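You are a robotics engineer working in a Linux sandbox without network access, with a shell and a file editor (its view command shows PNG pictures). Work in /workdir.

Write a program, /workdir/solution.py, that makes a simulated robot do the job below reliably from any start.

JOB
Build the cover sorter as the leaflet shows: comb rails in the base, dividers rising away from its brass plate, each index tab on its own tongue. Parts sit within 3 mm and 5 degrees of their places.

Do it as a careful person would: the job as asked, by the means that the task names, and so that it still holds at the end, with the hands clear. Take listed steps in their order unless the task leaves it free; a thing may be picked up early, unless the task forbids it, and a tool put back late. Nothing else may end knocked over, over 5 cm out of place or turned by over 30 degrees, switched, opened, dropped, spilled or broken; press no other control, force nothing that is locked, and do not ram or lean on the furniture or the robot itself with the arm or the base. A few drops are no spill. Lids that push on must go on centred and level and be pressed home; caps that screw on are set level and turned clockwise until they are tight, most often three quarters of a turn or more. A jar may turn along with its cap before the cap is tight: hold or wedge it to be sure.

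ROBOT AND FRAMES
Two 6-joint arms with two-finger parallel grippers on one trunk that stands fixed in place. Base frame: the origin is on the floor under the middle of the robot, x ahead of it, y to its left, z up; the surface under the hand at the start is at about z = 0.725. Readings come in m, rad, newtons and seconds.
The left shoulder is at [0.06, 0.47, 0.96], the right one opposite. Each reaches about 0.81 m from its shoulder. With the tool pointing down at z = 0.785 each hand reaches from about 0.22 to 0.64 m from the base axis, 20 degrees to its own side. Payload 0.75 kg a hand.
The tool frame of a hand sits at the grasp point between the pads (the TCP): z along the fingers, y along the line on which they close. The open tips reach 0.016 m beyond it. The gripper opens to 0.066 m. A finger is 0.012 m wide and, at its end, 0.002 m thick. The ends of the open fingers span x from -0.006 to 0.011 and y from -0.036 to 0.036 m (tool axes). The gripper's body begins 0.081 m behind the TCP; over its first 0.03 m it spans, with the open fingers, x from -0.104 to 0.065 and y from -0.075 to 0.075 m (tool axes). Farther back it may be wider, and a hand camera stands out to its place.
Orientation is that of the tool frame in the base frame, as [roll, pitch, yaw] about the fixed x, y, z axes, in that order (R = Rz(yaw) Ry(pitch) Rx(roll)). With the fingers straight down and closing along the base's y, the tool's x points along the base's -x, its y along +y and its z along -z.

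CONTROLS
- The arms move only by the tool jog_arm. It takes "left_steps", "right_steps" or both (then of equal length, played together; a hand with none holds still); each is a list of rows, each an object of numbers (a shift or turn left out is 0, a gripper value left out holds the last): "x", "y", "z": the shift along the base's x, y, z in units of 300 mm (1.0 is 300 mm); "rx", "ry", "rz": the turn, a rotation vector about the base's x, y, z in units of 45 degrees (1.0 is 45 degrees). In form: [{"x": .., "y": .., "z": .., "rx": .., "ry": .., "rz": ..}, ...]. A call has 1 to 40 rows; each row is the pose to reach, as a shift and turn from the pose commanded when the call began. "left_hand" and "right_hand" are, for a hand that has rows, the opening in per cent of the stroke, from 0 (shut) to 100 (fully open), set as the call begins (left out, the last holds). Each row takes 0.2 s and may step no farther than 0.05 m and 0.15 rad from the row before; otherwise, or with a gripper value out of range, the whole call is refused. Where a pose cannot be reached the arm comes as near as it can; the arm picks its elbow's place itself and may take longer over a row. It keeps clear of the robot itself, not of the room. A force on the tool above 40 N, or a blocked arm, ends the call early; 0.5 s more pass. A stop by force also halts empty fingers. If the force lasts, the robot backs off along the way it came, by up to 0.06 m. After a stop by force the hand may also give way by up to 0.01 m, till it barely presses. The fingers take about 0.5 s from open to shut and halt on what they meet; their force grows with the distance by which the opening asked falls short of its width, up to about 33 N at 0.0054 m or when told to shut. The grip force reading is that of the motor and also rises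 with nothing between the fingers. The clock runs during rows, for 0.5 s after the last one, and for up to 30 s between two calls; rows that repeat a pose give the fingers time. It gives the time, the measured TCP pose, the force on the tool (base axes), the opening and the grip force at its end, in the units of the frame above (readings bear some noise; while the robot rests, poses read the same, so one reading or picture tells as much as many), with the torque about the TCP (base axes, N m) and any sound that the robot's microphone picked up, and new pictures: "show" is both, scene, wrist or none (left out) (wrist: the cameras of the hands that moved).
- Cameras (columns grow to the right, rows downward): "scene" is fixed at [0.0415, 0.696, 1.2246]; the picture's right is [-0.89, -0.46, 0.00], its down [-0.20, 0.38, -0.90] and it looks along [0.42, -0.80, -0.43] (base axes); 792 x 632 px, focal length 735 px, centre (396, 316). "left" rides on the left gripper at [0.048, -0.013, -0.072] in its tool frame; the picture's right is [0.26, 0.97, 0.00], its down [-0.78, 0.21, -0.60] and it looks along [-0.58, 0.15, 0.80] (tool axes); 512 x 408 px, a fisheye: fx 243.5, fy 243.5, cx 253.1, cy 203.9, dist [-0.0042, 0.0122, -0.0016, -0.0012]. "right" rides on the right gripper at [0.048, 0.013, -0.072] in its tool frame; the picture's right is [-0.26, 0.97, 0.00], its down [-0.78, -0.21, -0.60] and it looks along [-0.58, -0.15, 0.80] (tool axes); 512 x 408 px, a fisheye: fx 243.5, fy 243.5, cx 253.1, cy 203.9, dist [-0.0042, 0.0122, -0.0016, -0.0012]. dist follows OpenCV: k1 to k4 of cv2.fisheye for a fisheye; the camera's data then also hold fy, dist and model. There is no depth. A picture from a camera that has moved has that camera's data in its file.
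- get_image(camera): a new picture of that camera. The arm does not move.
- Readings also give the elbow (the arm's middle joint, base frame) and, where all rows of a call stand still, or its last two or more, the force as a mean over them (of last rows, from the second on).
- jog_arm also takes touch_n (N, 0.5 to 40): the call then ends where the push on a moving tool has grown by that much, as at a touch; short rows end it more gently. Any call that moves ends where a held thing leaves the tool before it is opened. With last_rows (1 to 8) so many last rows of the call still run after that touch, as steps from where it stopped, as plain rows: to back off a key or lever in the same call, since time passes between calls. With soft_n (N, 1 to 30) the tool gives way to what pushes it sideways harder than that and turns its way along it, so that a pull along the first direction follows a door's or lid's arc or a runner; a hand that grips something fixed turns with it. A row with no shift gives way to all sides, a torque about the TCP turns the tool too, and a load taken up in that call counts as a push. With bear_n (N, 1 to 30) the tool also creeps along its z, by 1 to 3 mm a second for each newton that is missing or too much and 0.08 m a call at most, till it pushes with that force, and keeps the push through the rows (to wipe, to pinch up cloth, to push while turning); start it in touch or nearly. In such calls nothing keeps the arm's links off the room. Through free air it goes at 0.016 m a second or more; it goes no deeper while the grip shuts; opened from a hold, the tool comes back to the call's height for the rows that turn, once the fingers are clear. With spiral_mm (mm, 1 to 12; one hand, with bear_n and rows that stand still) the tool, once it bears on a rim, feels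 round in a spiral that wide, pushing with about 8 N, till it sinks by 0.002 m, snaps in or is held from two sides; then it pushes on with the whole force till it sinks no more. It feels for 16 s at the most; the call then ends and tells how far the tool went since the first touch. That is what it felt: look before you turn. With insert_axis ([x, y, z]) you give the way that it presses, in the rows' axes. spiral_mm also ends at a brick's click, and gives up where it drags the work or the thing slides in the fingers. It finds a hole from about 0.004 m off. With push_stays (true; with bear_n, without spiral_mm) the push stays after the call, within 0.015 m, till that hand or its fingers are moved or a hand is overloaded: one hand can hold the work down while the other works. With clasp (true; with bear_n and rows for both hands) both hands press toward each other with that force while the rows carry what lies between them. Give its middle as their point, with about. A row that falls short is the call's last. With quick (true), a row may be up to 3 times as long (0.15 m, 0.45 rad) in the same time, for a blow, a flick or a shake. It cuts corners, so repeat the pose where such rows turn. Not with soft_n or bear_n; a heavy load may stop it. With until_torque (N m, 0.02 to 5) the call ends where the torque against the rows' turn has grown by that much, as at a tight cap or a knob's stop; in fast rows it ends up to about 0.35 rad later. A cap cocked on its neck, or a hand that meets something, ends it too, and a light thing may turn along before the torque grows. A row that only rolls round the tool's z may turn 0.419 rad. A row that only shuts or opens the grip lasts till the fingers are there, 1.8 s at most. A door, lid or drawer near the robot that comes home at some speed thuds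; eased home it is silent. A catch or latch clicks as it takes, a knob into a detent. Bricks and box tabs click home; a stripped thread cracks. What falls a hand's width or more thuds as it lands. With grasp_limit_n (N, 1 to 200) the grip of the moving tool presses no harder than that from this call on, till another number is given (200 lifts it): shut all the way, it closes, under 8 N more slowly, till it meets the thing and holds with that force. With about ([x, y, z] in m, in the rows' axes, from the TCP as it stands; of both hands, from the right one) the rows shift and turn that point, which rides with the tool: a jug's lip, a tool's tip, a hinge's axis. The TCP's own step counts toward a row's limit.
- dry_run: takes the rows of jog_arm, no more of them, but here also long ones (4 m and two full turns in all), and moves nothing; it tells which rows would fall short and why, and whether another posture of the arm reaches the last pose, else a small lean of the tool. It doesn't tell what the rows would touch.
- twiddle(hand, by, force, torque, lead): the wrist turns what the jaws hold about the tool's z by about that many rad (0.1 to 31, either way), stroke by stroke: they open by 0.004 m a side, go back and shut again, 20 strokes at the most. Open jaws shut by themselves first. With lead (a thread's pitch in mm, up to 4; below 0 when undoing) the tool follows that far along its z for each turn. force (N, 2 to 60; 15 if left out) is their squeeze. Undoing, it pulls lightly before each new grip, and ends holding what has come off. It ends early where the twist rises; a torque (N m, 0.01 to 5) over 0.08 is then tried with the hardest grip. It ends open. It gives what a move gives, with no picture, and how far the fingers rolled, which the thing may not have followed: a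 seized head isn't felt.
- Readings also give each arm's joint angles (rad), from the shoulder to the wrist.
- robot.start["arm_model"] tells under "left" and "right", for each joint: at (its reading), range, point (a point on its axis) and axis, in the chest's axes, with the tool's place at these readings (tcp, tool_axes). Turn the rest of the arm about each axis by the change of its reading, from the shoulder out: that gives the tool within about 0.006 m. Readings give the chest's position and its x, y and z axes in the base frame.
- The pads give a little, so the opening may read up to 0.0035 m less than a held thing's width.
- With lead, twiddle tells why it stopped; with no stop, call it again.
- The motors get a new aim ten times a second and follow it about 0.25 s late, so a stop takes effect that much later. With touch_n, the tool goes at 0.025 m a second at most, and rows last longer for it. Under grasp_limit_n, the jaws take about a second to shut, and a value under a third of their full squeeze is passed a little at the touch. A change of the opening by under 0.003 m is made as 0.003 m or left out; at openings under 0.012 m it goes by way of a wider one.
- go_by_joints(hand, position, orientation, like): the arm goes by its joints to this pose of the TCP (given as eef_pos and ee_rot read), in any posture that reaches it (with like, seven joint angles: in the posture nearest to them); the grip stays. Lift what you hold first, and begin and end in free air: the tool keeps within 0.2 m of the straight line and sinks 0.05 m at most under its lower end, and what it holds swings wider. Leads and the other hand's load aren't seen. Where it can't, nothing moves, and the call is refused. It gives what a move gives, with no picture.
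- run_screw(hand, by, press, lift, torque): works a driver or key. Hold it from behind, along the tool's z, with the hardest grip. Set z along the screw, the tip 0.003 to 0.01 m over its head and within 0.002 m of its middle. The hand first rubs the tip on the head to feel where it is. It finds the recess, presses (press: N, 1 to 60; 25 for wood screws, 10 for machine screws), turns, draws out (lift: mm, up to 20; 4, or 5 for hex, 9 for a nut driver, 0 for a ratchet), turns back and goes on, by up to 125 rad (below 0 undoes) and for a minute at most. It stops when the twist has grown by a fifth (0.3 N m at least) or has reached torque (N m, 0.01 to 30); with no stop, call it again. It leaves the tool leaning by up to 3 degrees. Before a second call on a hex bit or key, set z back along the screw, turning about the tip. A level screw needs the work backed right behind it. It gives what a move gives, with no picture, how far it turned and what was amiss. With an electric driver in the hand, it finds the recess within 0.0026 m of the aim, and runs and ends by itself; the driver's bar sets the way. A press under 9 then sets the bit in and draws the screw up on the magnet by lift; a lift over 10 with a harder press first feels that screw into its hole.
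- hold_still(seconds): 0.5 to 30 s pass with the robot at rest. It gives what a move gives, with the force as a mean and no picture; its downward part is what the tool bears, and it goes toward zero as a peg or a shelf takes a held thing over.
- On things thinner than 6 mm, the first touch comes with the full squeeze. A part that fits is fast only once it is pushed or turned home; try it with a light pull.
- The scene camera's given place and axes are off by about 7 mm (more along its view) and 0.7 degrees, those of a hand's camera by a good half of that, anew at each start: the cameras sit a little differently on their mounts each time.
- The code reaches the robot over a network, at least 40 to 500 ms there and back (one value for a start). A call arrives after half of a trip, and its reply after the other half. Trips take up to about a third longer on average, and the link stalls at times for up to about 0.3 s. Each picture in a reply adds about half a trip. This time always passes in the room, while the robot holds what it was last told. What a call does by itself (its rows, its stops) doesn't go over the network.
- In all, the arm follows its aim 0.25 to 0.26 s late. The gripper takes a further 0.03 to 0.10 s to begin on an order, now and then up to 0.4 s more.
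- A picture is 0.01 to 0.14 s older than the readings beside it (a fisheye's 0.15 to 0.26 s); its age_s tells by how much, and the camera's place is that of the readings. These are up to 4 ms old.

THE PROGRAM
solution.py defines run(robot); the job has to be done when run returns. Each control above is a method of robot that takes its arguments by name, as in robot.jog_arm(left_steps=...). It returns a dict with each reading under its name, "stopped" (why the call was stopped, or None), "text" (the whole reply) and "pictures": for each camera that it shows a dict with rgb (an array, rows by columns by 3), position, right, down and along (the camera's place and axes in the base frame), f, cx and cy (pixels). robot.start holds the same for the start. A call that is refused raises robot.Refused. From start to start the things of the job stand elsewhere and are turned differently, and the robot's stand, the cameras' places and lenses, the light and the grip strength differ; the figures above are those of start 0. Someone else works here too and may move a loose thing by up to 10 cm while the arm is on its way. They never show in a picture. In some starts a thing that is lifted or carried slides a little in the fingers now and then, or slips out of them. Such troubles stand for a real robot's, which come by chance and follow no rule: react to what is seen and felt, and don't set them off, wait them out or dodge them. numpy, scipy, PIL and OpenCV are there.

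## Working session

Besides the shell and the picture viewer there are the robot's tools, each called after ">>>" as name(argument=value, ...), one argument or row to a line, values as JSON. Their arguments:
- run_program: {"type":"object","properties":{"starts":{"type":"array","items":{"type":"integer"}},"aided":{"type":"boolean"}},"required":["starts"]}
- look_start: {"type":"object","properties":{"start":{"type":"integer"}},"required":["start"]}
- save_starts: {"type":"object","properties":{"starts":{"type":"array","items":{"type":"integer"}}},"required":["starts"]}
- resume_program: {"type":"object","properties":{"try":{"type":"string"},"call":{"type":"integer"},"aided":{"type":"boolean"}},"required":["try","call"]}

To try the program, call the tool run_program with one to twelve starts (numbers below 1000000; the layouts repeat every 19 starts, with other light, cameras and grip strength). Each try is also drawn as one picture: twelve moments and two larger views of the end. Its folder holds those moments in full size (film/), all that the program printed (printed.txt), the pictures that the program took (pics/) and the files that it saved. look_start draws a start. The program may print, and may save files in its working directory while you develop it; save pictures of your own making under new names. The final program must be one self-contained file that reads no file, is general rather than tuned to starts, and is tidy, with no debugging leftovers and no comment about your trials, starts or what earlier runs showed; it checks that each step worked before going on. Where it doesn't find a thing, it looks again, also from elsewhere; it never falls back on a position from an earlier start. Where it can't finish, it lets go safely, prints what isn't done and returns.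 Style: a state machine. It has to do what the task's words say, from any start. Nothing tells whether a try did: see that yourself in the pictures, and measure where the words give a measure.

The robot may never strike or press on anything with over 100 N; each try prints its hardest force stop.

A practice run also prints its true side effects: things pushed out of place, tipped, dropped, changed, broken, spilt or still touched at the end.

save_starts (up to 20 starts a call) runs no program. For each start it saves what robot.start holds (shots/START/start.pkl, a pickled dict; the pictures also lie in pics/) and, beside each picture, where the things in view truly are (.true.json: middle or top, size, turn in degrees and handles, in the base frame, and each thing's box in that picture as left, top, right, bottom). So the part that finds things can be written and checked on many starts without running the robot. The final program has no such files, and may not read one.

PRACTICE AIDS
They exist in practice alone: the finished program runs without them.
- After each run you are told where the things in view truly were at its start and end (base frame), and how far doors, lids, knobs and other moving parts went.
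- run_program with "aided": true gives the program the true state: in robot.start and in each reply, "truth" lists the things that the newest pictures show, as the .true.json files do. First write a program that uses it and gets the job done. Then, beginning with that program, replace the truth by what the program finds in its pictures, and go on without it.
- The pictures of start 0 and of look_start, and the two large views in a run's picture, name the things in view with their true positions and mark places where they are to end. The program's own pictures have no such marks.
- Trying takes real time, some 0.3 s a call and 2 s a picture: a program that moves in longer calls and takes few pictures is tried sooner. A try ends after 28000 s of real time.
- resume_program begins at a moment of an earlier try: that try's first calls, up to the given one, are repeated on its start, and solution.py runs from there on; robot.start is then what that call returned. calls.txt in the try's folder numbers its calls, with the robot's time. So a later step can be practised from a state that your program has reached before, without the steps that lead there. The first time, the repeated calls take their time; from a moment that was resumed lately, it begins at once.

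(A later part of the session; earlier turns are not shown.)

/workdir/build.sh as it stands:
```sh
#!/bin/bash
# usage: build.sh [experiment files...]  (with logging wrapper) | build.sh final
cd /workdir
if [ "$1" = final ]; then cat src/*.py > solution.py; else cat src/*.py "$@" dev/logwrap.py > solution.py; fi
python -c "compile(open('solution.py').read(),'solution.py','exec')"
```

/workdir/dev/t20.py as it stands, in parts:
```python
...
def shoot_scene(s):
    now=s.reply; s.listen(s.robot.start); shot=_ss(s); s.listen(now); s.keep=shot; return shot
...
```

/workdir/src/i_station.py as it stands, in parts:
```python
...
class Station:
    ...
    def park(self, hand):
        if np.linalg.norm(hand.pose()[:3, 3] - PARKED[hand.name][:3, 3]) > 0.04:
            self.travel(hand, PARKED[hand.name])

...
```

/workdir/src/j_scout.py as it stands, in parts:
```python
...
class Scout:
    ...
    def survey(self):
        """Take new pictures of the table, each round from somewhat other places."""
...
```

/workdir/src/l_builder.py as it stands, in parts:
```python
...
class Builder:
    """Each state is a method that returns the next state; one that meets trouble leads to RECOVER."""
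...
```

```bash
cd /workdir && cat dev/trace.py dev/logwrap.py dev/dv.py dev/replay.py dev/rs.py dev/t21.py dev/judge.py dev/ed.py dev/t10.py; ls shots | wc -l; ls shots/20 shots/20/pics; df -h /workdir | tail -1; du -sh runs
```

```text
# ---- dev tracing ----
TR=[]; STOP_AFTER=globals().get('STOP_AFTER'); EV=[]
def _note(st,*a): TR.append('%d %.0f '%(len(getattr(st.robot,'log',[]))-1,st.reply.get('clock',0))+' '.join(str(x) for x in a))
def _mm(v): return '['+' '.join('%.1f'%(1000*x) for x in v)+']'
def _truth_err(st,body,ref):
    """estimate minus truth of a body's centre relative to a reference body, in the body's axes"""
    T=st.reply.get('truth')
    if not T or ref is None: return ''
    def pick(b):
        c=transform(b.pose(),b.shape.bounds.mean(axis=0)); key='base' if b.name=='base' else b.name.split()[0] if 'tab' in b.name else 'divider' if 'divider' in b.name else 'rail'
        C=[t for t in T if key in t['name'] and abs(t['size'][2]-np.ptp(b.shape.bounds[:,2]))<0.004+0.2*(key not in('divider',))]
        if not C: return None
        t=min(C,key=lambda t:np.linalg.norm(t['centre']-c)); return c-t['centre']
    a,b=pick(body),pick(ref)
    return '' if a is None or b is None else 'ERR'+_mm((a-b)@body.pose()[:3,:3])
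def _wrap_state(name):
    f=getattr(Builder,name)
    def g(s):
        global _B; _B=s
        try: r=f(s)
        except Exception as e:
            _note(s.station,name.upper(),'TROUBLE',repr(e)); EV.append(TR[-1]); raise
        ex=''
        if name=='choose' and s.part is not None and s.move is not None and s.move.hand is not None:
            m=s.move; ex='%s %s grip %d cost %.1f home %s goal %s %.0f'%(s.part.body.name,m.hand.name,m.grip,m.cost,m.place is s.part.home,_mm(m.goal()[:3,3]),np.degrees(yaw_of(m.goal())))
        if name in('approach','grasp','lift','carry'):
            o=s.part.grips.tools[s.move.grip]; d=inverse(o)@inverse(s.part.body.pose())@s.move.hand.pose(); ex='tool off %s %s w %.1f'%(_mm(d[:3,3]),_mm(rotation_vector(d)),1000*s.move.hand.arm.opening)
        if name in('draw','survey'): ex='base %s %.1f'%(_mm(s.kit.base.pose()[:3,3]),np.degrees(yaw_of(s.kit.base.pose())))
        if name=='release' and s.move.place.parent is not None:
            d=inverse(s.part.place.local)@s.part.body.local; ex='rest %s %s %s'%(_mm(d[:3,3]),_mm(rotation_vector(d)),_truth_err(s.station,s.part.body,s.kit.base))
        _note(s.station,name.upper(),'->',r.name,ex)
        if name=='choose' and STOP_AFTER and STOP_AFTER(s): return State.DONE
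        return r
    setattr(Builder,name,g)
for _s in State:
    if hasattr(Builder,_s.name.lower()): _wrap_state(_s.name.lower())
_bring=Seating.bring
def _b(s,place,*a,**k):
    _bring(s,place,*a,**k); g=inverse(s.move.goal()); w=transform(g@place,s.foot[:3,3])-s.foot[:3,3]; d=inverse(place)@s.part.body.pose()
    _note(s.station,'   steady' if k.get('steady') else '   bring ',_mm(w*(s.side,1,1)),'got',_mm(s.offset()),'rot',_mm(rotation_vector(d)))
Seating.bring=_b
_slook=Seating.look
def _l(s,*a,**k):
    r=_slook(s,*a,**k); _note(s.station,'   look -> ',_mm(s.offset()),'yaw %.1f'%(1000*yaw_of(inverse(s.move.goal())@s.part.body.pose())),'sd',_mm(s.world.spread(s.part.body,s.move.place.parent)),_truth_err(s.station,s.part.body,_B.kit.base)); return r
Seating.look=_l
def _short(b): return b.name.replace('divider ','d').replace(' tab','').replace('comb ','').replace(' rack','R')
_lf=World._likeliest_fit; _FITS=[]
def _lf2(s,views,piece,frame,spreads):
    r=_lf(s,views,piece,frame,spreads)
    if r[1] and frame.name!='fingers': _FITS.append('%s%s:'%(_short(frame),'!' if r[2].any() else '')+'+'.join('%s%d/%d'%('s'*(x.camera.parent is None),100*x.agreement.mean(),len(x.pixels)) for x in r[1]))
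    return r
World._likeliest_fit=_lf2
_study=Station.study
def _st(s,shots,bodies,doubts=None,least=0.5):
    _FITS.clear(); r=_study(s,shots,bodies,doubts,least)
    if least==0.5 or shots[0].hand is None: _note(s,'      fit',' '.join(_FITS))
    return r
Station.study=_st
_tb_=Builder.track_base
def _t(s,*a):
    _tb_(s,*a); _note(s.station,'   base',_mm(s.kit.base.pose()[:3,3]),'%.1f'%np.degrees(yaw_of(s.kit.base.pose())),'hand',_mm(s.move.hand.pose()[:3,3]),'w %.1f'%(1000*s.move.hand.arm.opening))
Builder.track_base=_t
_run0=run
def run(robot):
    try: _run0(robot)
    finally: open('trace.txt','w').write('\n'.join(TR)+'\n')


import pickle as _pickle, time as _time, traceback as _tb, resource as _res
class _Logged:
    def __init__(s, robot):
        s._r = robot; s.start = robot.start; s.Refused = robot.Refused; s.log = []; s._f = open('log.pkl', 'wb'); s._put(('start', {}, robot.start))
    def _put(s, e):
        s.log.append(None); r = dict(e[2])
        if r.get('pictures'): r['pictures'] = {c: dict(p, rgb=cv2.imencode('.png', np.ascontiguousarray(p['rgb']), [cv2.IMWRITE_PNG_COMPRESSION, 1])[1]) for c, p in r['pictures'].items()}
        _pickle.dump((e[0], e[1], r), s._f); s._f.flush()
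    def __getattr__(s, name):
        f = getattr(s._r, name)
        def call(**k):
            try: r = f(**k)
            except s.Refused as e:
                s._put((name, k, {'refused': str(e)})); raise
            s._put((name, k, r)); return r
        return call
_real_run = run
def run(robot):
    w = _Logged(robot); t0 = _time.time()
    try: _real_run(w)
    except Exception: open('error.txt','w').write(_tb.format_exc()); print(_tb.format_exc()[-160:])
    finally: print('wall %.0f cpu %.0f MB %d' % (_time.time() - t0, _time.process_time(), _res.getrusage(0).ru_maxrss // 1024))
# dev helpers: load src, build a world from truth, overlays
import glob, pickle, json, sys, time
for _f in sorted(glob.glob('/workdir/src/*.py')): exec(compile(open(_f).read(),_f,'exec'))
sys.path.insert(0,'/workdir/dev')
from mont import mont
np.set_printoptions(precision=4,suppress=True,linewidth=190)
class _Pic(dict):
    def __getitem__(s,k):
        v=dict.__getitem__(s,k); return cv2.imdecode(v,1) if k=='rgb' and v.ndim<3 else v
def load(run):
    f=open(sorted(glob.glob(f'/workdir/runs/{run}*'))[0]+'/log.pkl','rb'); L=[]
    while True:
        try: e=pickle.load(f)
        except Exception: break
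        L+=e if isinstance(e,list) else [e]
    for e in L:
        if e[2].get('pictures'): e[2]['pictures']={c:_Pic(p) for c,p in e[2]['pictures'].items()}
    return L
def overlay(w,pic,cam,bodies=None,z=2,mask=True):
    im=cv2.resize(pic.rgb[...,::-1].copy(),None,fx=z,fy=z,interpolation=cv2.INTER_CUBIC)
    if mask:
        cs,_=cv2.findContours(cv2.resize(pic.usable,None,fx=z,fy=z,interpolation=cv2.INTER_NEAREST),cv2.RETR_LIST,cv2.CHAIN_APPROX_SIMPLE); cv2.drawContours(im,cs,-1,(0,0,255),1)
    s=Sighting(pic,cam,bodies if bodies is not None else [b for b in w.solids() if len(b.shape.points)],w.solids(),spacing=5)
    for u in s.pixels: cv2.circle(im,tuple((((u+.5)*z-.5)*8).round().astype(int)),7,(255,255,0),-1,cv2.LINE_AA,3)
    return im
def rectify(pic,Tc,M,xr,yr,res):
    xs=np.arange(xr[0],xr[1],res); ys=np.arange(yr[1],yr[0],-res)
    P=xs[None,:,None]*EX+ys[:,None,None]*EY
    U=pic.project(transform(inverse(Tc)@M,P)).astype(np.float32)
    return cv2.remap(np.ascontiguousarray(pic.rgb[...,::-1]),U[...,0],U[...,1],cv2.INTER_CUBIC)
def rep(r): return ' '.join(f'{b.name}:{a:.2f}/{n}' for b,(a,n) in r.items() if n>=12)
def true_things(seed):
    T={}
    for c in ['scene','left','right']:
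        for t in json.load(open(f'/workdir/shots/{seed%19}/pics/000_{c}.true.json'))['things']: T[(t['name'],tuple(t['centre']))]=t
    return list(T.values())
def tpose(t): return upright(t['centre'][0],t['centre'][1],t['foot_top_z'][0],np.radians(t['yaw']))
def truth_world(start,seed,racks=True):
    arms={h:Arm(h,start) for h in('left','right')}; w=World(arms); T=true_things(seed); B={}
    for h,H in w.hands.items():
        H.camera=w.add(h+'cam',None,inverse(arms[h].forward(arms[h].joints))@Picture(start['pictures'][h]).given_pose,H,MOUNT_SPREAD)
        f=w.add('fingers',finger_shape(H.arm.opening),np.eye(4),H,[2e-4]*3+[1e-3]*3); f.present=False; w.fr=w.observe(Picture(start['pictures'][h]),H.camera,[f])
    B['base']=w.add('base',base_shape(),tpose([t for t in T if 'base' in t['name']][0]),None,on_table(.0005,.006))
    R=[tpose(t) for t in T if 'rail' in t['name']]; c=(R[0][:3,3]+R[1][:3,3])/2
    B['rrack']=w.add('rrack',block_shape(RAIL_RACK_SIZE),upright(c[0],c[1],TABLE_Z,yaw_of(R[0])),None,on_table(.0005,.006))
    for k,s in enumerate((-1,1)): B[f'rail{k}']=w.add(f'rail{k}',rail_shape(),pose((0,s*RAIL_RACK_PITCH/2,RACK_FLOOR)),B['rrack'],(.001,.001,.0002,.005,.001,.003))
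    D=[tpose(t) for t in T if 'divider' in t['name']]; c=np.mean([d[:3,3] for d in D],0)
    B['drack']=w.add('drack',block_shape(DIVIDER_RACK_SIZE),upright(c[0],c[1],TABLE_Z,yaw_of(D[0])),None,on_table(.0005,.006))
    for k,r in enumerate(RACK_ORDER): B[f'd{r}']=w.add(f'd{r}',divider_shape(r),pose((0,(k-3)*DIVIDER_RACK_PITCH,RACK_FLOOR)),B['drack'],(.001,.001,.0002,.005,.001,.003))
    for t in T:
        if 'tab' in t['name']: n=t['name'].split()[0]; B[n]=w.add(n,block_shape(TAB_SIZE),tpose(t),None,on_table(.0005,.006))
    for b in B.values(): b.present=True
    return arms,w,B
# offline replay of a logged run with the current sources: exec after dv.py
class EndOfLog(Exception): pass
class Replay:
    class Refused(Exception): pass
    def __init__(s,L,stop=None): s.L=L; s.start=L[0][2]; s.log=[L[0]]; s.stop=stop or len(L)
    def __getattr__(s,name):
        def call(**k):
            if len(s.log)>=s.stop: raise EndOfLog()
            e=s.L[len(s.log)]
            if e[0]!=name or ('show' in e[1])!=('show' in k): raise EndOfLog('diverged at %d: %s vs %s'%(len(s.log),e[0],name))
            s.log.append(e)
            if 'refused' in e[2]: raise s.Refused(e[2]['refused'])
            return e[2]
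        return call
def replay(run,stop=None):
    L=load(run); b=Builder(Replay(L,stop))
    try: b.run()
    except (EndOfLog,Trouble) as e: print('ended',repr(e),len(b.station.robot.log)-1)
    return b,L
# offline: replay a run's log with current src and tracing; python dev/rs.py RUN [stop] > trace
import sys
exec(open('/workdir/dev/dv.py').read()); exec(open('/workdir/dev/trace.py').read()); exec(open('/workdir/dev/replay.py').read())
t=time.time(); b,L=replay(sys.argv[1],int(sys.argv[2]) if len(sys.argv)>2 else None); print('\n'.join(TR)); print('cpu',time.time()-t)
import sys,resource
exec(open('/workdir/dev/dv.py').read()); exec(open('/workdir/dev/replay.py').read())
_m=Overview.match
def m(s,t,y,c):
    r=_m(s,t,y,c); print('match',[(round(float(a),2),np.round(p[:2,3],3).tolist(),round(np.degrees(yaw_of(p)))) for a,p in r[:4]],resource.getrusage(0).ru_maxrss//1024); return r
Overview.match=m
_t=Scout._try_at
def t(s,b,p,sp):
    r=_t(s,b,p,sp); print('   try',b.name,round(r,2)); return r
Scout._try_at=t
b,L=replay(sys.argv[1],21)
mont([sh.picture.rgb[...,::-1].copy() for sh in b.scout.shots[:6]],'/tmp/a.png',3,1.0)
# final truth (last sightings in an aided log) against the nominal places on the true base
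exec(open('/workdir/dev/dv.py').read())
def judge(things):
    base=[t for t in things if 'base' in t['name']][0]; out=[]; worst=0
    def nominal(B):
        N={('rail',s):(transform(B,(s*GROOVE_X,0,.036))) for s in(-1,1)}
        for k in range(7):
            H=DIVIDER_HEIGHTS[k]+(TONGUE_HEIGHT if k else 0); N['divider',k]=transform(B,(0,(k-3)*SLOT_PITCH,.02+H/2))
            if k: N[TAB_COLOURS[k],k]=transform(B,(TONGUE_X[k],(k-3)*SLOT_PITCH,.02+DIVIDER_HEIGHTS[k]+.013))
        return N
    best=None
    for dy in np.radians(np.linspace(-.6,.6,13)):
        B=upright(*base['centre'][:2],TABLE_Z,np.radians(base['yaw'])+dy); rows=[]
        for (key,k),p in nominal(B).items():
            C=[t for t in things if key in t['name']]
            if not C: rows.append((99,key,k,0)); continue
            t=min(C,key=lambda t:np.linalg.norm(t['centre']-p)); rows.append((1000*np.linalg.norm(t['centre']-p),key,k,t.get('tilt',0)))
        s=sum(min(r[0],5)**2 for r in rows)
        if best is None or s<best[0]: best=(s,rows)
    rows=best[1]
    return ('OK ' if max(r[0] for r in rows)<3 else 'BAD ')+' '.join('%s%d:%.1f/%d'%(r[1][:3],r[2],r[0],r[3]) for r in sorted(rows,reverse=True)[:3])+' maxtilt %d'%max(r[3] for r in rows)
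if __name__=='__main__':
  for run in sys.argv[1:]:
    L=load(run.split('/')[-1]); T={}
    for e in L[-12:]:
        for t in e[2].get('truth') or []:
            T[(t['name'],round(t['size'][2]*100),tuple(np.round(np.array(t['centre'])*50)) if 'rail' in t['name'] else 0)]=t
    print(run,judge(list(T.values())) if T else 'no truth'); del L
def sub(p,a,b):
    p='/workdir/src/'+p if '/' not in p else p
    s=open(p).read(); assert s.count(a)>=1,(p,a); open(p,'w').write(s.replace(a,b))
def between_(p,a,b,new):
    p='/workdir/src/'+p if '/' not in p else p
    s=open(p).read(); i=s.index(a); j=s.index(b,i) if b else len(s); open(p,'w').write(s[:i]+new+s[j:])
exec(open('/workdir/dev/dv.py').read())
class Fake:
    def __init__(s,start): s.start=start
def station_from_log(path,only=None):
    L=pickle.load(open(path,'rb')); st=Station(Fake(L[0][2])); kit=Kit(st.world); sc=Scout(st,kit); n=0
    for name,k,r in L[1:]:
        if 'refused' in r or 'left_eef_pos' not in r: continue
        st.listen(r)
        for h,d in r.get('pictures',{}).items():
            if h=='scene': continue
            n+=1
            if only and n not in only: continue
            hand=st.world.hands[h]; shot=Shot(hand,d); hand.fingers.shape=finger_shape(hand.arm.opening)
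            st.world.observe(shot.picture,hand.camera,[hand.fingers]); st.world.mask_fingers(shot.picture,hand); sc.shots.append(shot)
    return st,kit,sc
def errs(seed,kit):
    T=true_things(seed); out={}
    def e(P,Q,per): return '%5.1f %5.1f %5.1f'%(*(1000*(P[:2,3]-Q[:2,3])),np.degrees(wrap(yaw_of(P)-yaw_of(Q),per)))
    out['base']=e(kit.base.pose(),tpose([t for t in T if 'base' in t['name']][0]),np.pi) if kit.base.present else 'MISSING'
    for rack,key,per in((kit.rail_rack,'rail',np.pi),(kit.divider_rack,'divider',2*np.pi)):
        R=[tpose(t) for t in T if key in t['name']]; c=np.mean([d[:3,3] for d in R],0)
        out[key]=e(rack.pose(),upright(c[0],c[1],TABLE_Z,yaw_of(R[0])),per) if rack.present else 'MISSING'
    for tab in kit.tabs:
        t=[t for t in T if t['name'].startswith(tab.colour)]
        out[tab.colour]=(e(tab.body.pose(),tpose(t[0]),np.pi) if t else '?') if tab.body.present else 'MISSING'
    return out
if __name__=='__main__':
  for seed in [int(a) for a in sys.argv[1:]]:
    st,kit,sc=station_from_log(f'runs/008_start{seed}/log.pkl',(2,3,5,6,8,9,10,11,13)); t0=time.time(); ts=[]
    fits=[]; of=sc._fit
    def fit(b,s):
        v=of(b,s); fits.append(round(float(v),2)); return v
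    sc._fit=fit
    def tick(): ts.append('%.0fs %s'%(time.time()-t0,fits[:])); fits.clear()
    sc.find_base(); tick()
    true=tpose([t for t in true_things(seed) if 'base' in t['name']][0]); side=-1 if abs(wrap(yaw_of(true)-yaw_of(kit.base.pose())))<1 else 1
    y=np.round([sc._yellowness(sc.shots,side),sc._yellowness(sc.shots,-side)],2).tolist()
    sc.find_rack(kit.rail_rack,'cherry'); tick(); sc.find_rack(kit.divider_rack,'plywood'); tick()
    for t in kit.tabs: sc.find_tab(t)
    tick(); print(seed,ts,'\n  brass',y,'\n  ',errs(seed,kit),flush=True)
39
shots/20:
pics
start.pkl

shots/20/pics:
000_left.json
000_left.png
000_left.true.json
000_right.json
000_right.png
000_right.true.json
000_scene.json
000_scene.png
000_scene.true.json
/dev/vda        252G  5.6G   76G   7% /
4.0G	runs
```

```bash
cd /workdir && export OMP_NUM_THREADS=1 && time python dev/t21.py 014_start29 2>&1 | cut -c1-200 | tail -60
```

```text
match [(0.86, [0.411, -0.075], 2), (0.8, [0.429, -0.078], -4)] 232
match [(0.61, [0.393, -0.06], -4), (0.6, [0.414, -0.069], 5)] 253
match [(0.6, [0.702, -0.177], -7), (0.6, [0.711, -0.018], -7)] 260
match [(0.61, [0.738, -0.042], -10), (0.59, [0.747, -0.024], -4)] 268
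match [(0.56, [0.447, -0.063], -84), (0.55, [0.438, 0.0], -84)] 276
match [(0.91, [0.429, -0.072], 2), (0.88, [0.447, -0.075], -1)] 276
match [(0.88, [0.441, -0.081], -1), (0.81, [0.42, -0.081], 2)] 287
match [(0.53, [0.414, -0.102], -90), (0.52, [0.42, -0.078], -1)] 295
match [(0.85, [0.357, -0.096], 89), (0.85, [0.36, -0.069], 89), (0.84, [0.36, -0.066], -91), (0.84, [0.36, -0.033], -94)] 341
   try rail rack 0.3
   try rail rack 0.35
   try rail rack 0.41
   try rail rack 0.32
   try rail rack 0.38
   try rail rack 0.35
   try rail rack 0.3
   try rail rack 0.33
match [(0.81, [0.402, -0.327], -91), (0.81, [0.402, -0.309], -91), (0.78, [0.402, -0.294], -91), (0.77, [0.402, -0.342], -91)] 519
   try divider rack 0.89
   try divider rack 0.89
   try divider rack 0.62
   try divider rack 0.89
   try divider rack 0.55
   try divider rack 0.6
   try divider rack 0.52
   try divider rack 0.62
match [(0.8, [0.633, 0.174], 60), (0.75, [0.633, 0.174], 34), (0.6, [0.618, 0.171], 34), (0.59, [0.615, 0.174], 60)] 519
   try red tab 0.82
   try red tab 0.84
match [(0.58, [0.414, -0.372], 95), (0.58, [0.378, -0.264], 95), (0.58, [0.462, -0.369], 77), (0.58, [0.273, 0.183], 77)] 519
   try orange tab 0.0
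   try orange tab 0.0
   try orange tab 0.0
   try orange tab 0.79
match [(0.83, [0.459, 0.309], 95), (0.68, [0.453, 0.306], 120), (0.64, [0.456, 0.312], 69), (0.61, [0.45, 0.294], 95)] 519
   try yellow tab 0.82
match [(0.85, [0.579, 0.162], 17), (0.75, [0.579, 0.162], 172), (0.69, [0.564, 0.159], 9), (0.62, [0.564, 0.159], 172)] 519
   try green tab 0.8
   try green tab 0.78
match [(0.81, [0.435, 0.201], 77), (0.62, [0.525, 0.513], 86), (0.59, [0.444, 0.513], 95), (0.59, [0.477, 0.498], 0)] 519
   try blue tab 0.83
match [(0.87, [0.495, 0.249], 129), (0.68, [0.492, 0.246], 103), (0.65, [0.492, 0.246], 155), (0.53, [0.483, 0.252], 52)] 519
   try purple tab 0.78
survey: not found: comb rail, comb rail
ended EndOfLog() 20
Traceback (most recent call last):
  File "/workdir/dev/t21.py", line 12, in <module>
    mont([sh.picture.rgb[...,::-1].copy() for sh in b.scout.shots[:6]],'/tmp/a.png',3,1.0)
    ~~~~^^^^^^^^^^^^^^^^^^^^^^^^^^^^^^^^^^^^^^^^^^^^^^^^^^^^^^^^^^^^^^^^^^^^^^^^^^^^^^^^^^
  File "/workdir/dev/mont.py", line 5, in mont
    h=max(i.shape[0] for i in ims); w=max(i.shape[1] for i in ims)
ValueError: max() iterable argument is empty
real	0m22.637s
user	0m21.992s
sys	0m0.380s
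```

View /tmp/a.png

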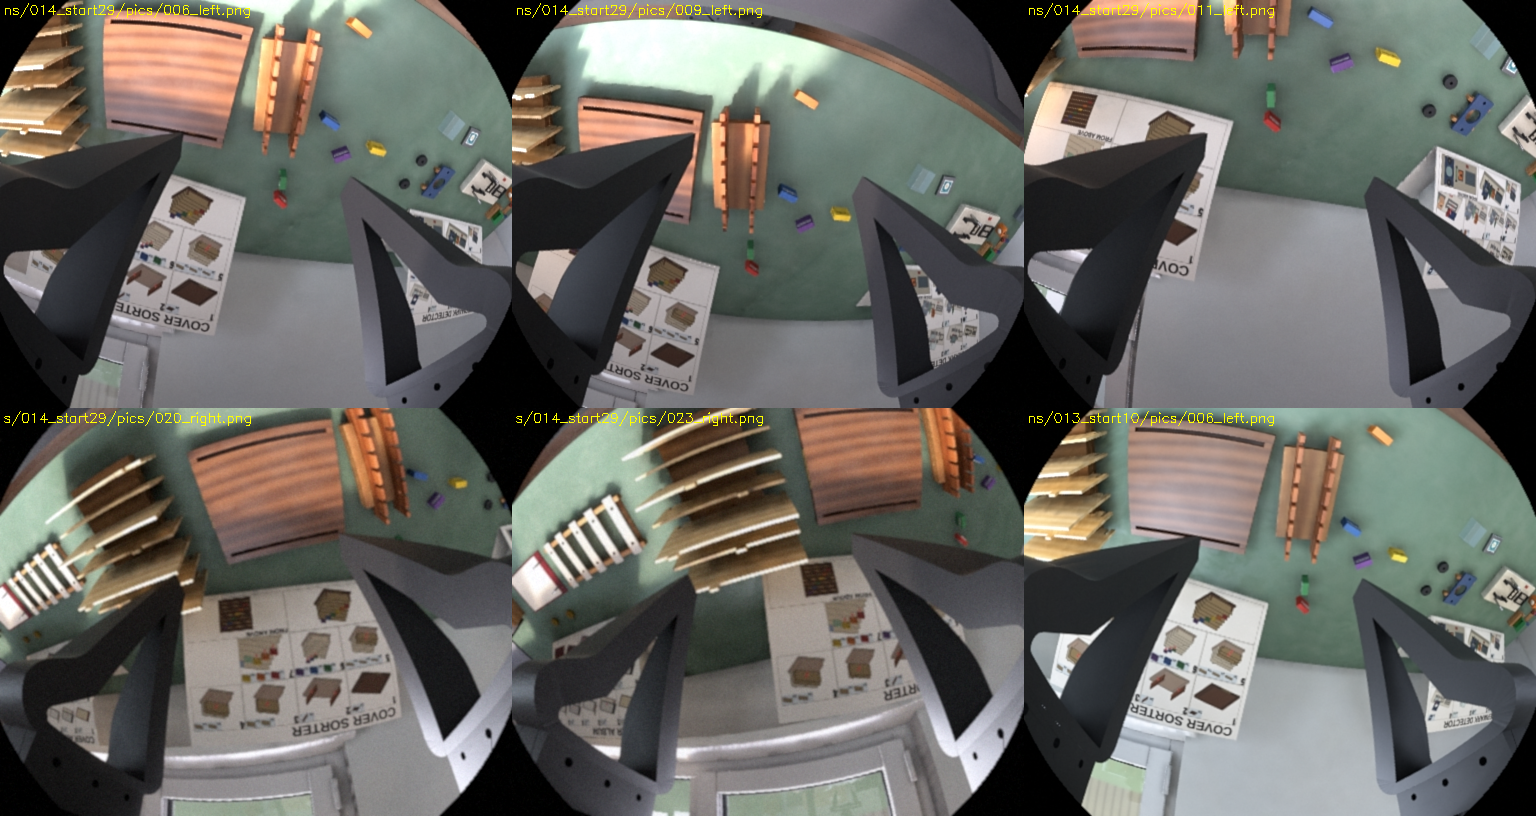

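>>> save_starts(
  starts=[39,40,41,42,43,44,45,46,47,48,49,50,51,52,53,54,55,56,57,58],
)

```text
shots/39: start.pkl, pics/000_scene.true.json, pics/000_right.true.json, pics/000_left.true.json
shots/40: start.pkl, pics/000_scene.true.json, pics/000_right.true.json, pics/000_left.true.json
shots/41: start.pkl, pics/000_scene.true.json, pics/000_right.true.json, pics/000_left.true.json
shots/42: start.pkl, pics/000_scene.true.json, pics/000_right.true.json, pics/000_left.true.json
shots/43: start.pkl, pics/000_scene.true.json, pics/000_right.true.json, pics/000_left.true.json
shots/44: start.pkl, pics/000_scene.true.json, pics/000_right.true.json, pics/000_left.true.json
shots/45: start.pkl, pics/000_scene.true.json, pics/000_right.true.json, pics/000_left.true.json
shots/46: start.pkl, pics/000_scene.true.json, pics/000_right.true.json, pics/000_left.true.json
shots/47: start.pkl, pics/000_scene.true.json, pics/000_right.true.json, pics/000_left.true.json
shots/48: start.pkl, pics/000_scene.true.json, pics/000_right.true.json, pics/000_left.true.json
shots/49: start.pkl, pics/000_scene.true.json, pics/000_right.true.json, pics/000_left.true.json
shots/50: start.pkl, pics/000_scene.true.json, pics/000_right.true.json, pics/000_left.true.json
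shots/51: start.pkl, pics/000_scene.true.json, pics/000_right.true.json, pics/000_left.true.json
shots/52: start.pkl, pics/000_scene.true.json, pics/000_right.true.json, pics/000_left.true.json
shots/53: start.pkl, pics/000_scene.true.json, pics/000_right.true.json, pics/000_left.true.json
shots/54: start.pkl, pics/000_scene.true.json, pics/000_right.true.json, pics/000_left.true.json
shots/55: start.pkl, pics/000_scene.true.json, pics/000_right.true.json, pics/000_left.true.json
shots/56: start.pkl, pics/000_scene.true.json, pics/000_right.true.json, pics/000_left.true.json
shots/57: start.pkl, pics/000_scene.true.json, pics/000_right.true.json, pics/000_left.true.json
shots/58: start.pkl, pics/000_scene.true.json, pics/000_right.true.json, pics/000_left.true.json
```

>>> save_starts(
  starts=[59,60,61,62,63,64,65,66,67,68,69,70,71,72,73,74,75,76,77,78],
)

```text
shots/59: start.pkl, pics/000_scene.true.json, pics/000_right.true.json, pics/000_left.true.json
shots/60: start.pkl, pics/000_scene.true.json, pics/000_right.true.json, pics/000_left.true.json
shots/61: start.pkl, pics/000_scene.true.json, pics/000_right.true.json, pics/000_left.true.json
shots/62: start.pkl, pics/000_scene.true.json, pics/000_right.true.json, pics/000_left.true.json
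shots/63: start.pkl, pics/000_scene.true.json, pics/000_right.true.json, pics/000_left.true.json
shots/64: start.pkl, pics/000_scene.true.json, pics/000_right.true.json, pics/000_left.true.json
shots/65: start.pkl, pics/000_scene.true.json, pics/000_right.true.json, pics/000_left.true.json
shots/66: start.pkl, pics/000_scene.true.json, pics/000_right.true.json, pics/000_left.true.json
shots/67: start.pkl, pics/000_scene.true.json, pics/000_right.true.json, pics/000_left.true.json
shots/68: start.pkl, pics/000_scene.true.json, pics/000_right.true.json, pics/000_left.true.json
shots/69: start.pkl, pics/000_scene.true.json, pics/000_right.true.json, pics/000_left.true.json
shots/70: start.pkl, pics/000_scene.true.json, pics/000_right.true.json, pics/000_left.true.json
shots/71: start.pkl, pics/000_scene.true.json, pics/000_right.true.json, pics/000_left.true.json
shots/72: start.pkl, pics/000_scene.true.json, pics/000_right.true.json, pics/000_left.true.json
shots/73: start.pkl, pics/000_scene.true.json, pics/000_right.true.json, pics/000_left.true.json
shots/74: start.pkl, pics/000_scene.true.json, pics/000_right.true.json, pics/000_left.true.json
shots/75: start.pkl, pics/000_scene.true.json, pics/000_right.true.json, pics/000_left.true.json
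shots/76: start.pkl, pics/000_scene.true.json, pics/000_right.true.json, pics/000_left.true.json
shots/77: start.pkl, pics/000_scene.true.json, pics/000_right.true.json, pics/000_left.true.json
shots/78: start.pkl, pics/000_scene.true.json, pics/000_right.true.json, pics/000_left.true.json
```

>>> save_starts(
  starts=[79,80,81,82,83,84,85,86,87,88,89,90,91,92,93,94],
)

```text
shots/79: start.pkl, pics/000_scene.true.json, pics/000_right.true.json, pics/000_left.true.json
shots/80: start.pkl, pics/000_scene.true.json, pics/000_right.true.json, pics/000_left.true.json
shots/81: start.pkl, pics/000_scene.true.json, pics/000_right.true.json, pics/000_left.true.json
shots/82: start.pkl, pics/000_scene.true.json, pics/000_right.true.json, pics/000_left.true.json
shots/83: start.pkl, pics/000_scene.true.json, pics/000_right.true.json, pics/000_left.true.json
shots/84: start.pkl, pics/000_scene.true.json, pics/000_right.true.json, pics/000_left.true.json
shots/85: start.pkl, pics/000_scene.true.json, pics/000_right.true.json, pics/000_left.true.json
shots/86: start.pkl, pics/000_scene.true.json, pics/000_right.true.json, pics/000_left.true.json
shots/87: start.pkl, pics/000_scene.true.json, pics/000_right.true.json, pics/000_left.true.json
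shots/88: start.pkl, pics/000_scene.true.json, pics/000_right.true.json, pics/000_left.true.json
shots/89: start.pkl, pics/000_scene.true.json, pics/000_right.true.json, pics/000_left.true.json
shots/90: start.pkl, pics/000_scene.true.json, pics/000_right.true.json, pics/000_left.true.json
shots/91: start.pkl, pics/000_scene.true.json, pics/000_right.true.json, pics/000_left.true.json
shots/92: start.pkl, pics/000_scene.true.json, pics/000_right.true.json, pics/000_left.true.json
shots/93: start.pkl, pics/000_scene.true.json, pics/000_right.true.json, pics/000_left.true.json
shots/94: start.pkl, pics/000_scene.true.json, pics/000_right.true.json, pics/000_left.true.json
```

```bash
cd /workdir && cat dev/mont.py && python - <<'E'
import cv2,numpy as np
rows=[]
for lay in range(19):
    ims=[]
    for k in range(5):
        s=lay+19*k
        im=cv2.imread(f'shots/{s}/pics/000_left.png'); im=cv2.resize(im,(200,160),interpolation=cv2.INTER_AREA)[:130]
        cv2.putText(im,str(s),(2,14),0,0.5,(0,255,255),1); ims.append(im)
    rows.append(np.hstack(ims))
rows.append(np.zeros_like(rows[0]))
cv2.imwrite('/tmp/a.png',np.hstack([np.vstack(rows[:10]),np.vstack(rows[10:])]))
E
```

```text
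import sys, cv2, numpy as np
def mont(files, out, cols, scale=1.0, labels=None):
    ims=[cv2.imread(f) if isinstance(f,str) else f for f in files]
    ims=[cv2.resize(i,None,fx=scale,fy=scale,interpolation=cv2.INTER_AREA if scale<1 else cv2.INTER_CUBIC) for i in ims]
    h=max(i.shape[0] for i in ims); w=max(i.shape[1] for i in ims)
    rows=(len(ims)+cols-1)//cols
    M=np.zeros((rows*h,cols*w,3),np.uint8)
    for k,i in enumerate(ims):
        r,c=divmod(k,cols); M[r*h:r*h+i.shape[0],c*w:c*w+i.shape[1]]=i
        t=labels[k] if labels else (files[k][-32:] if isinstance(files[k],str) else str(k))
        cv2.putText(M,t,(c*w+3,r*h+14),0,0.45,(0,255,255),1)
    cv2.imwrite(out,M)
if __name__=='__main__':
    mont(sys.argv[4:],sys.argv[1],int(sys.argv[2]),float(sys.argv[3]))
```

View /tmp/a.png

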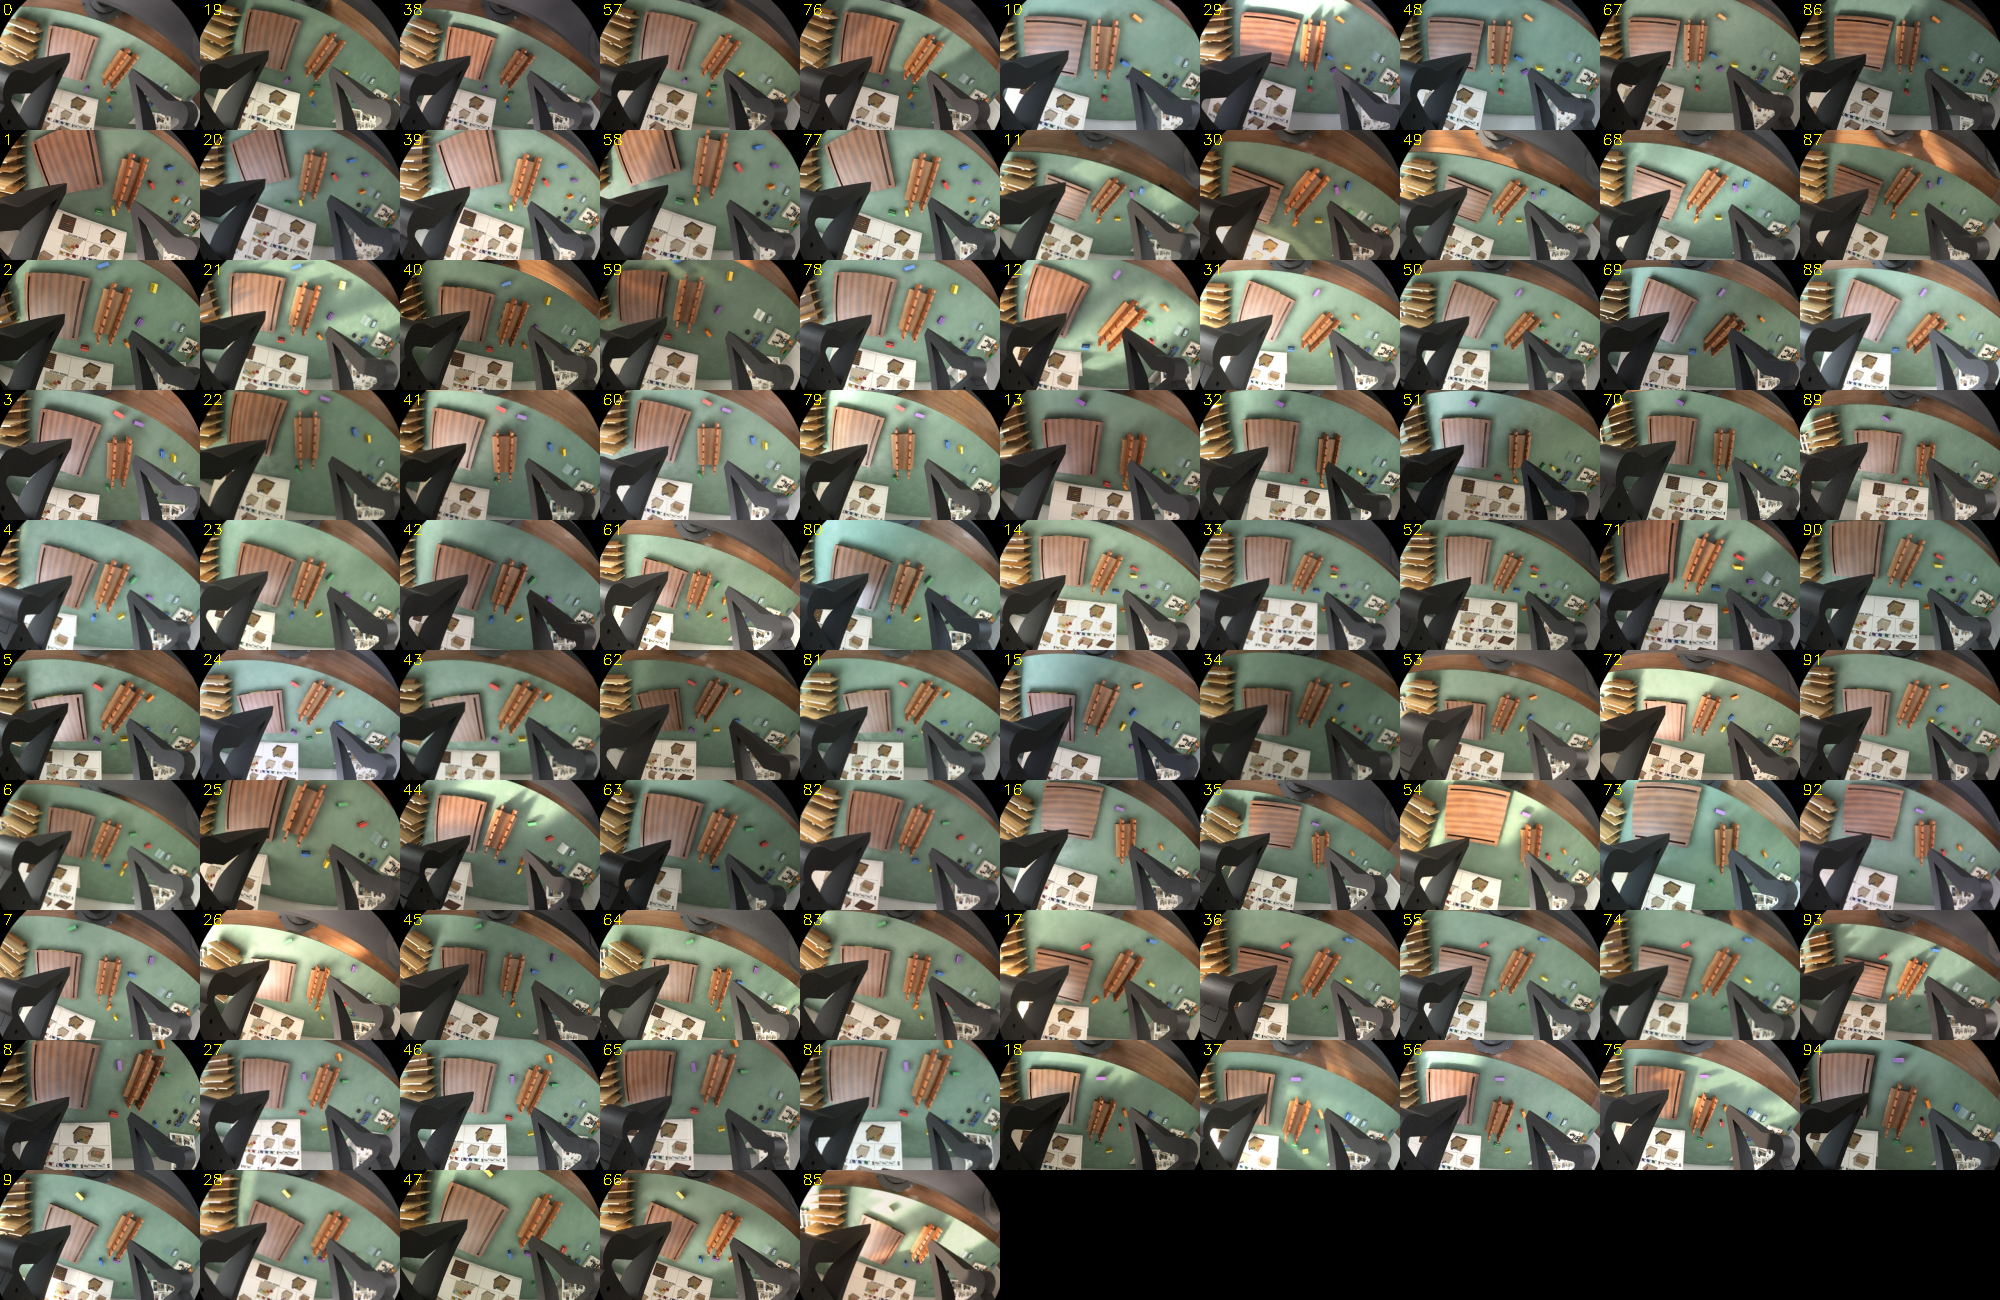

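```bash
cd /workdir && cat > dev/e10.py <<'E'


def run(robot):
    b = Builder(robot)
    b.scout.survey()
    b.station.park(b.station.hands[1])
    b.station.shoot_scene()
E
./build.sh dev/e10.py && echo ok
```

```text
ok
```

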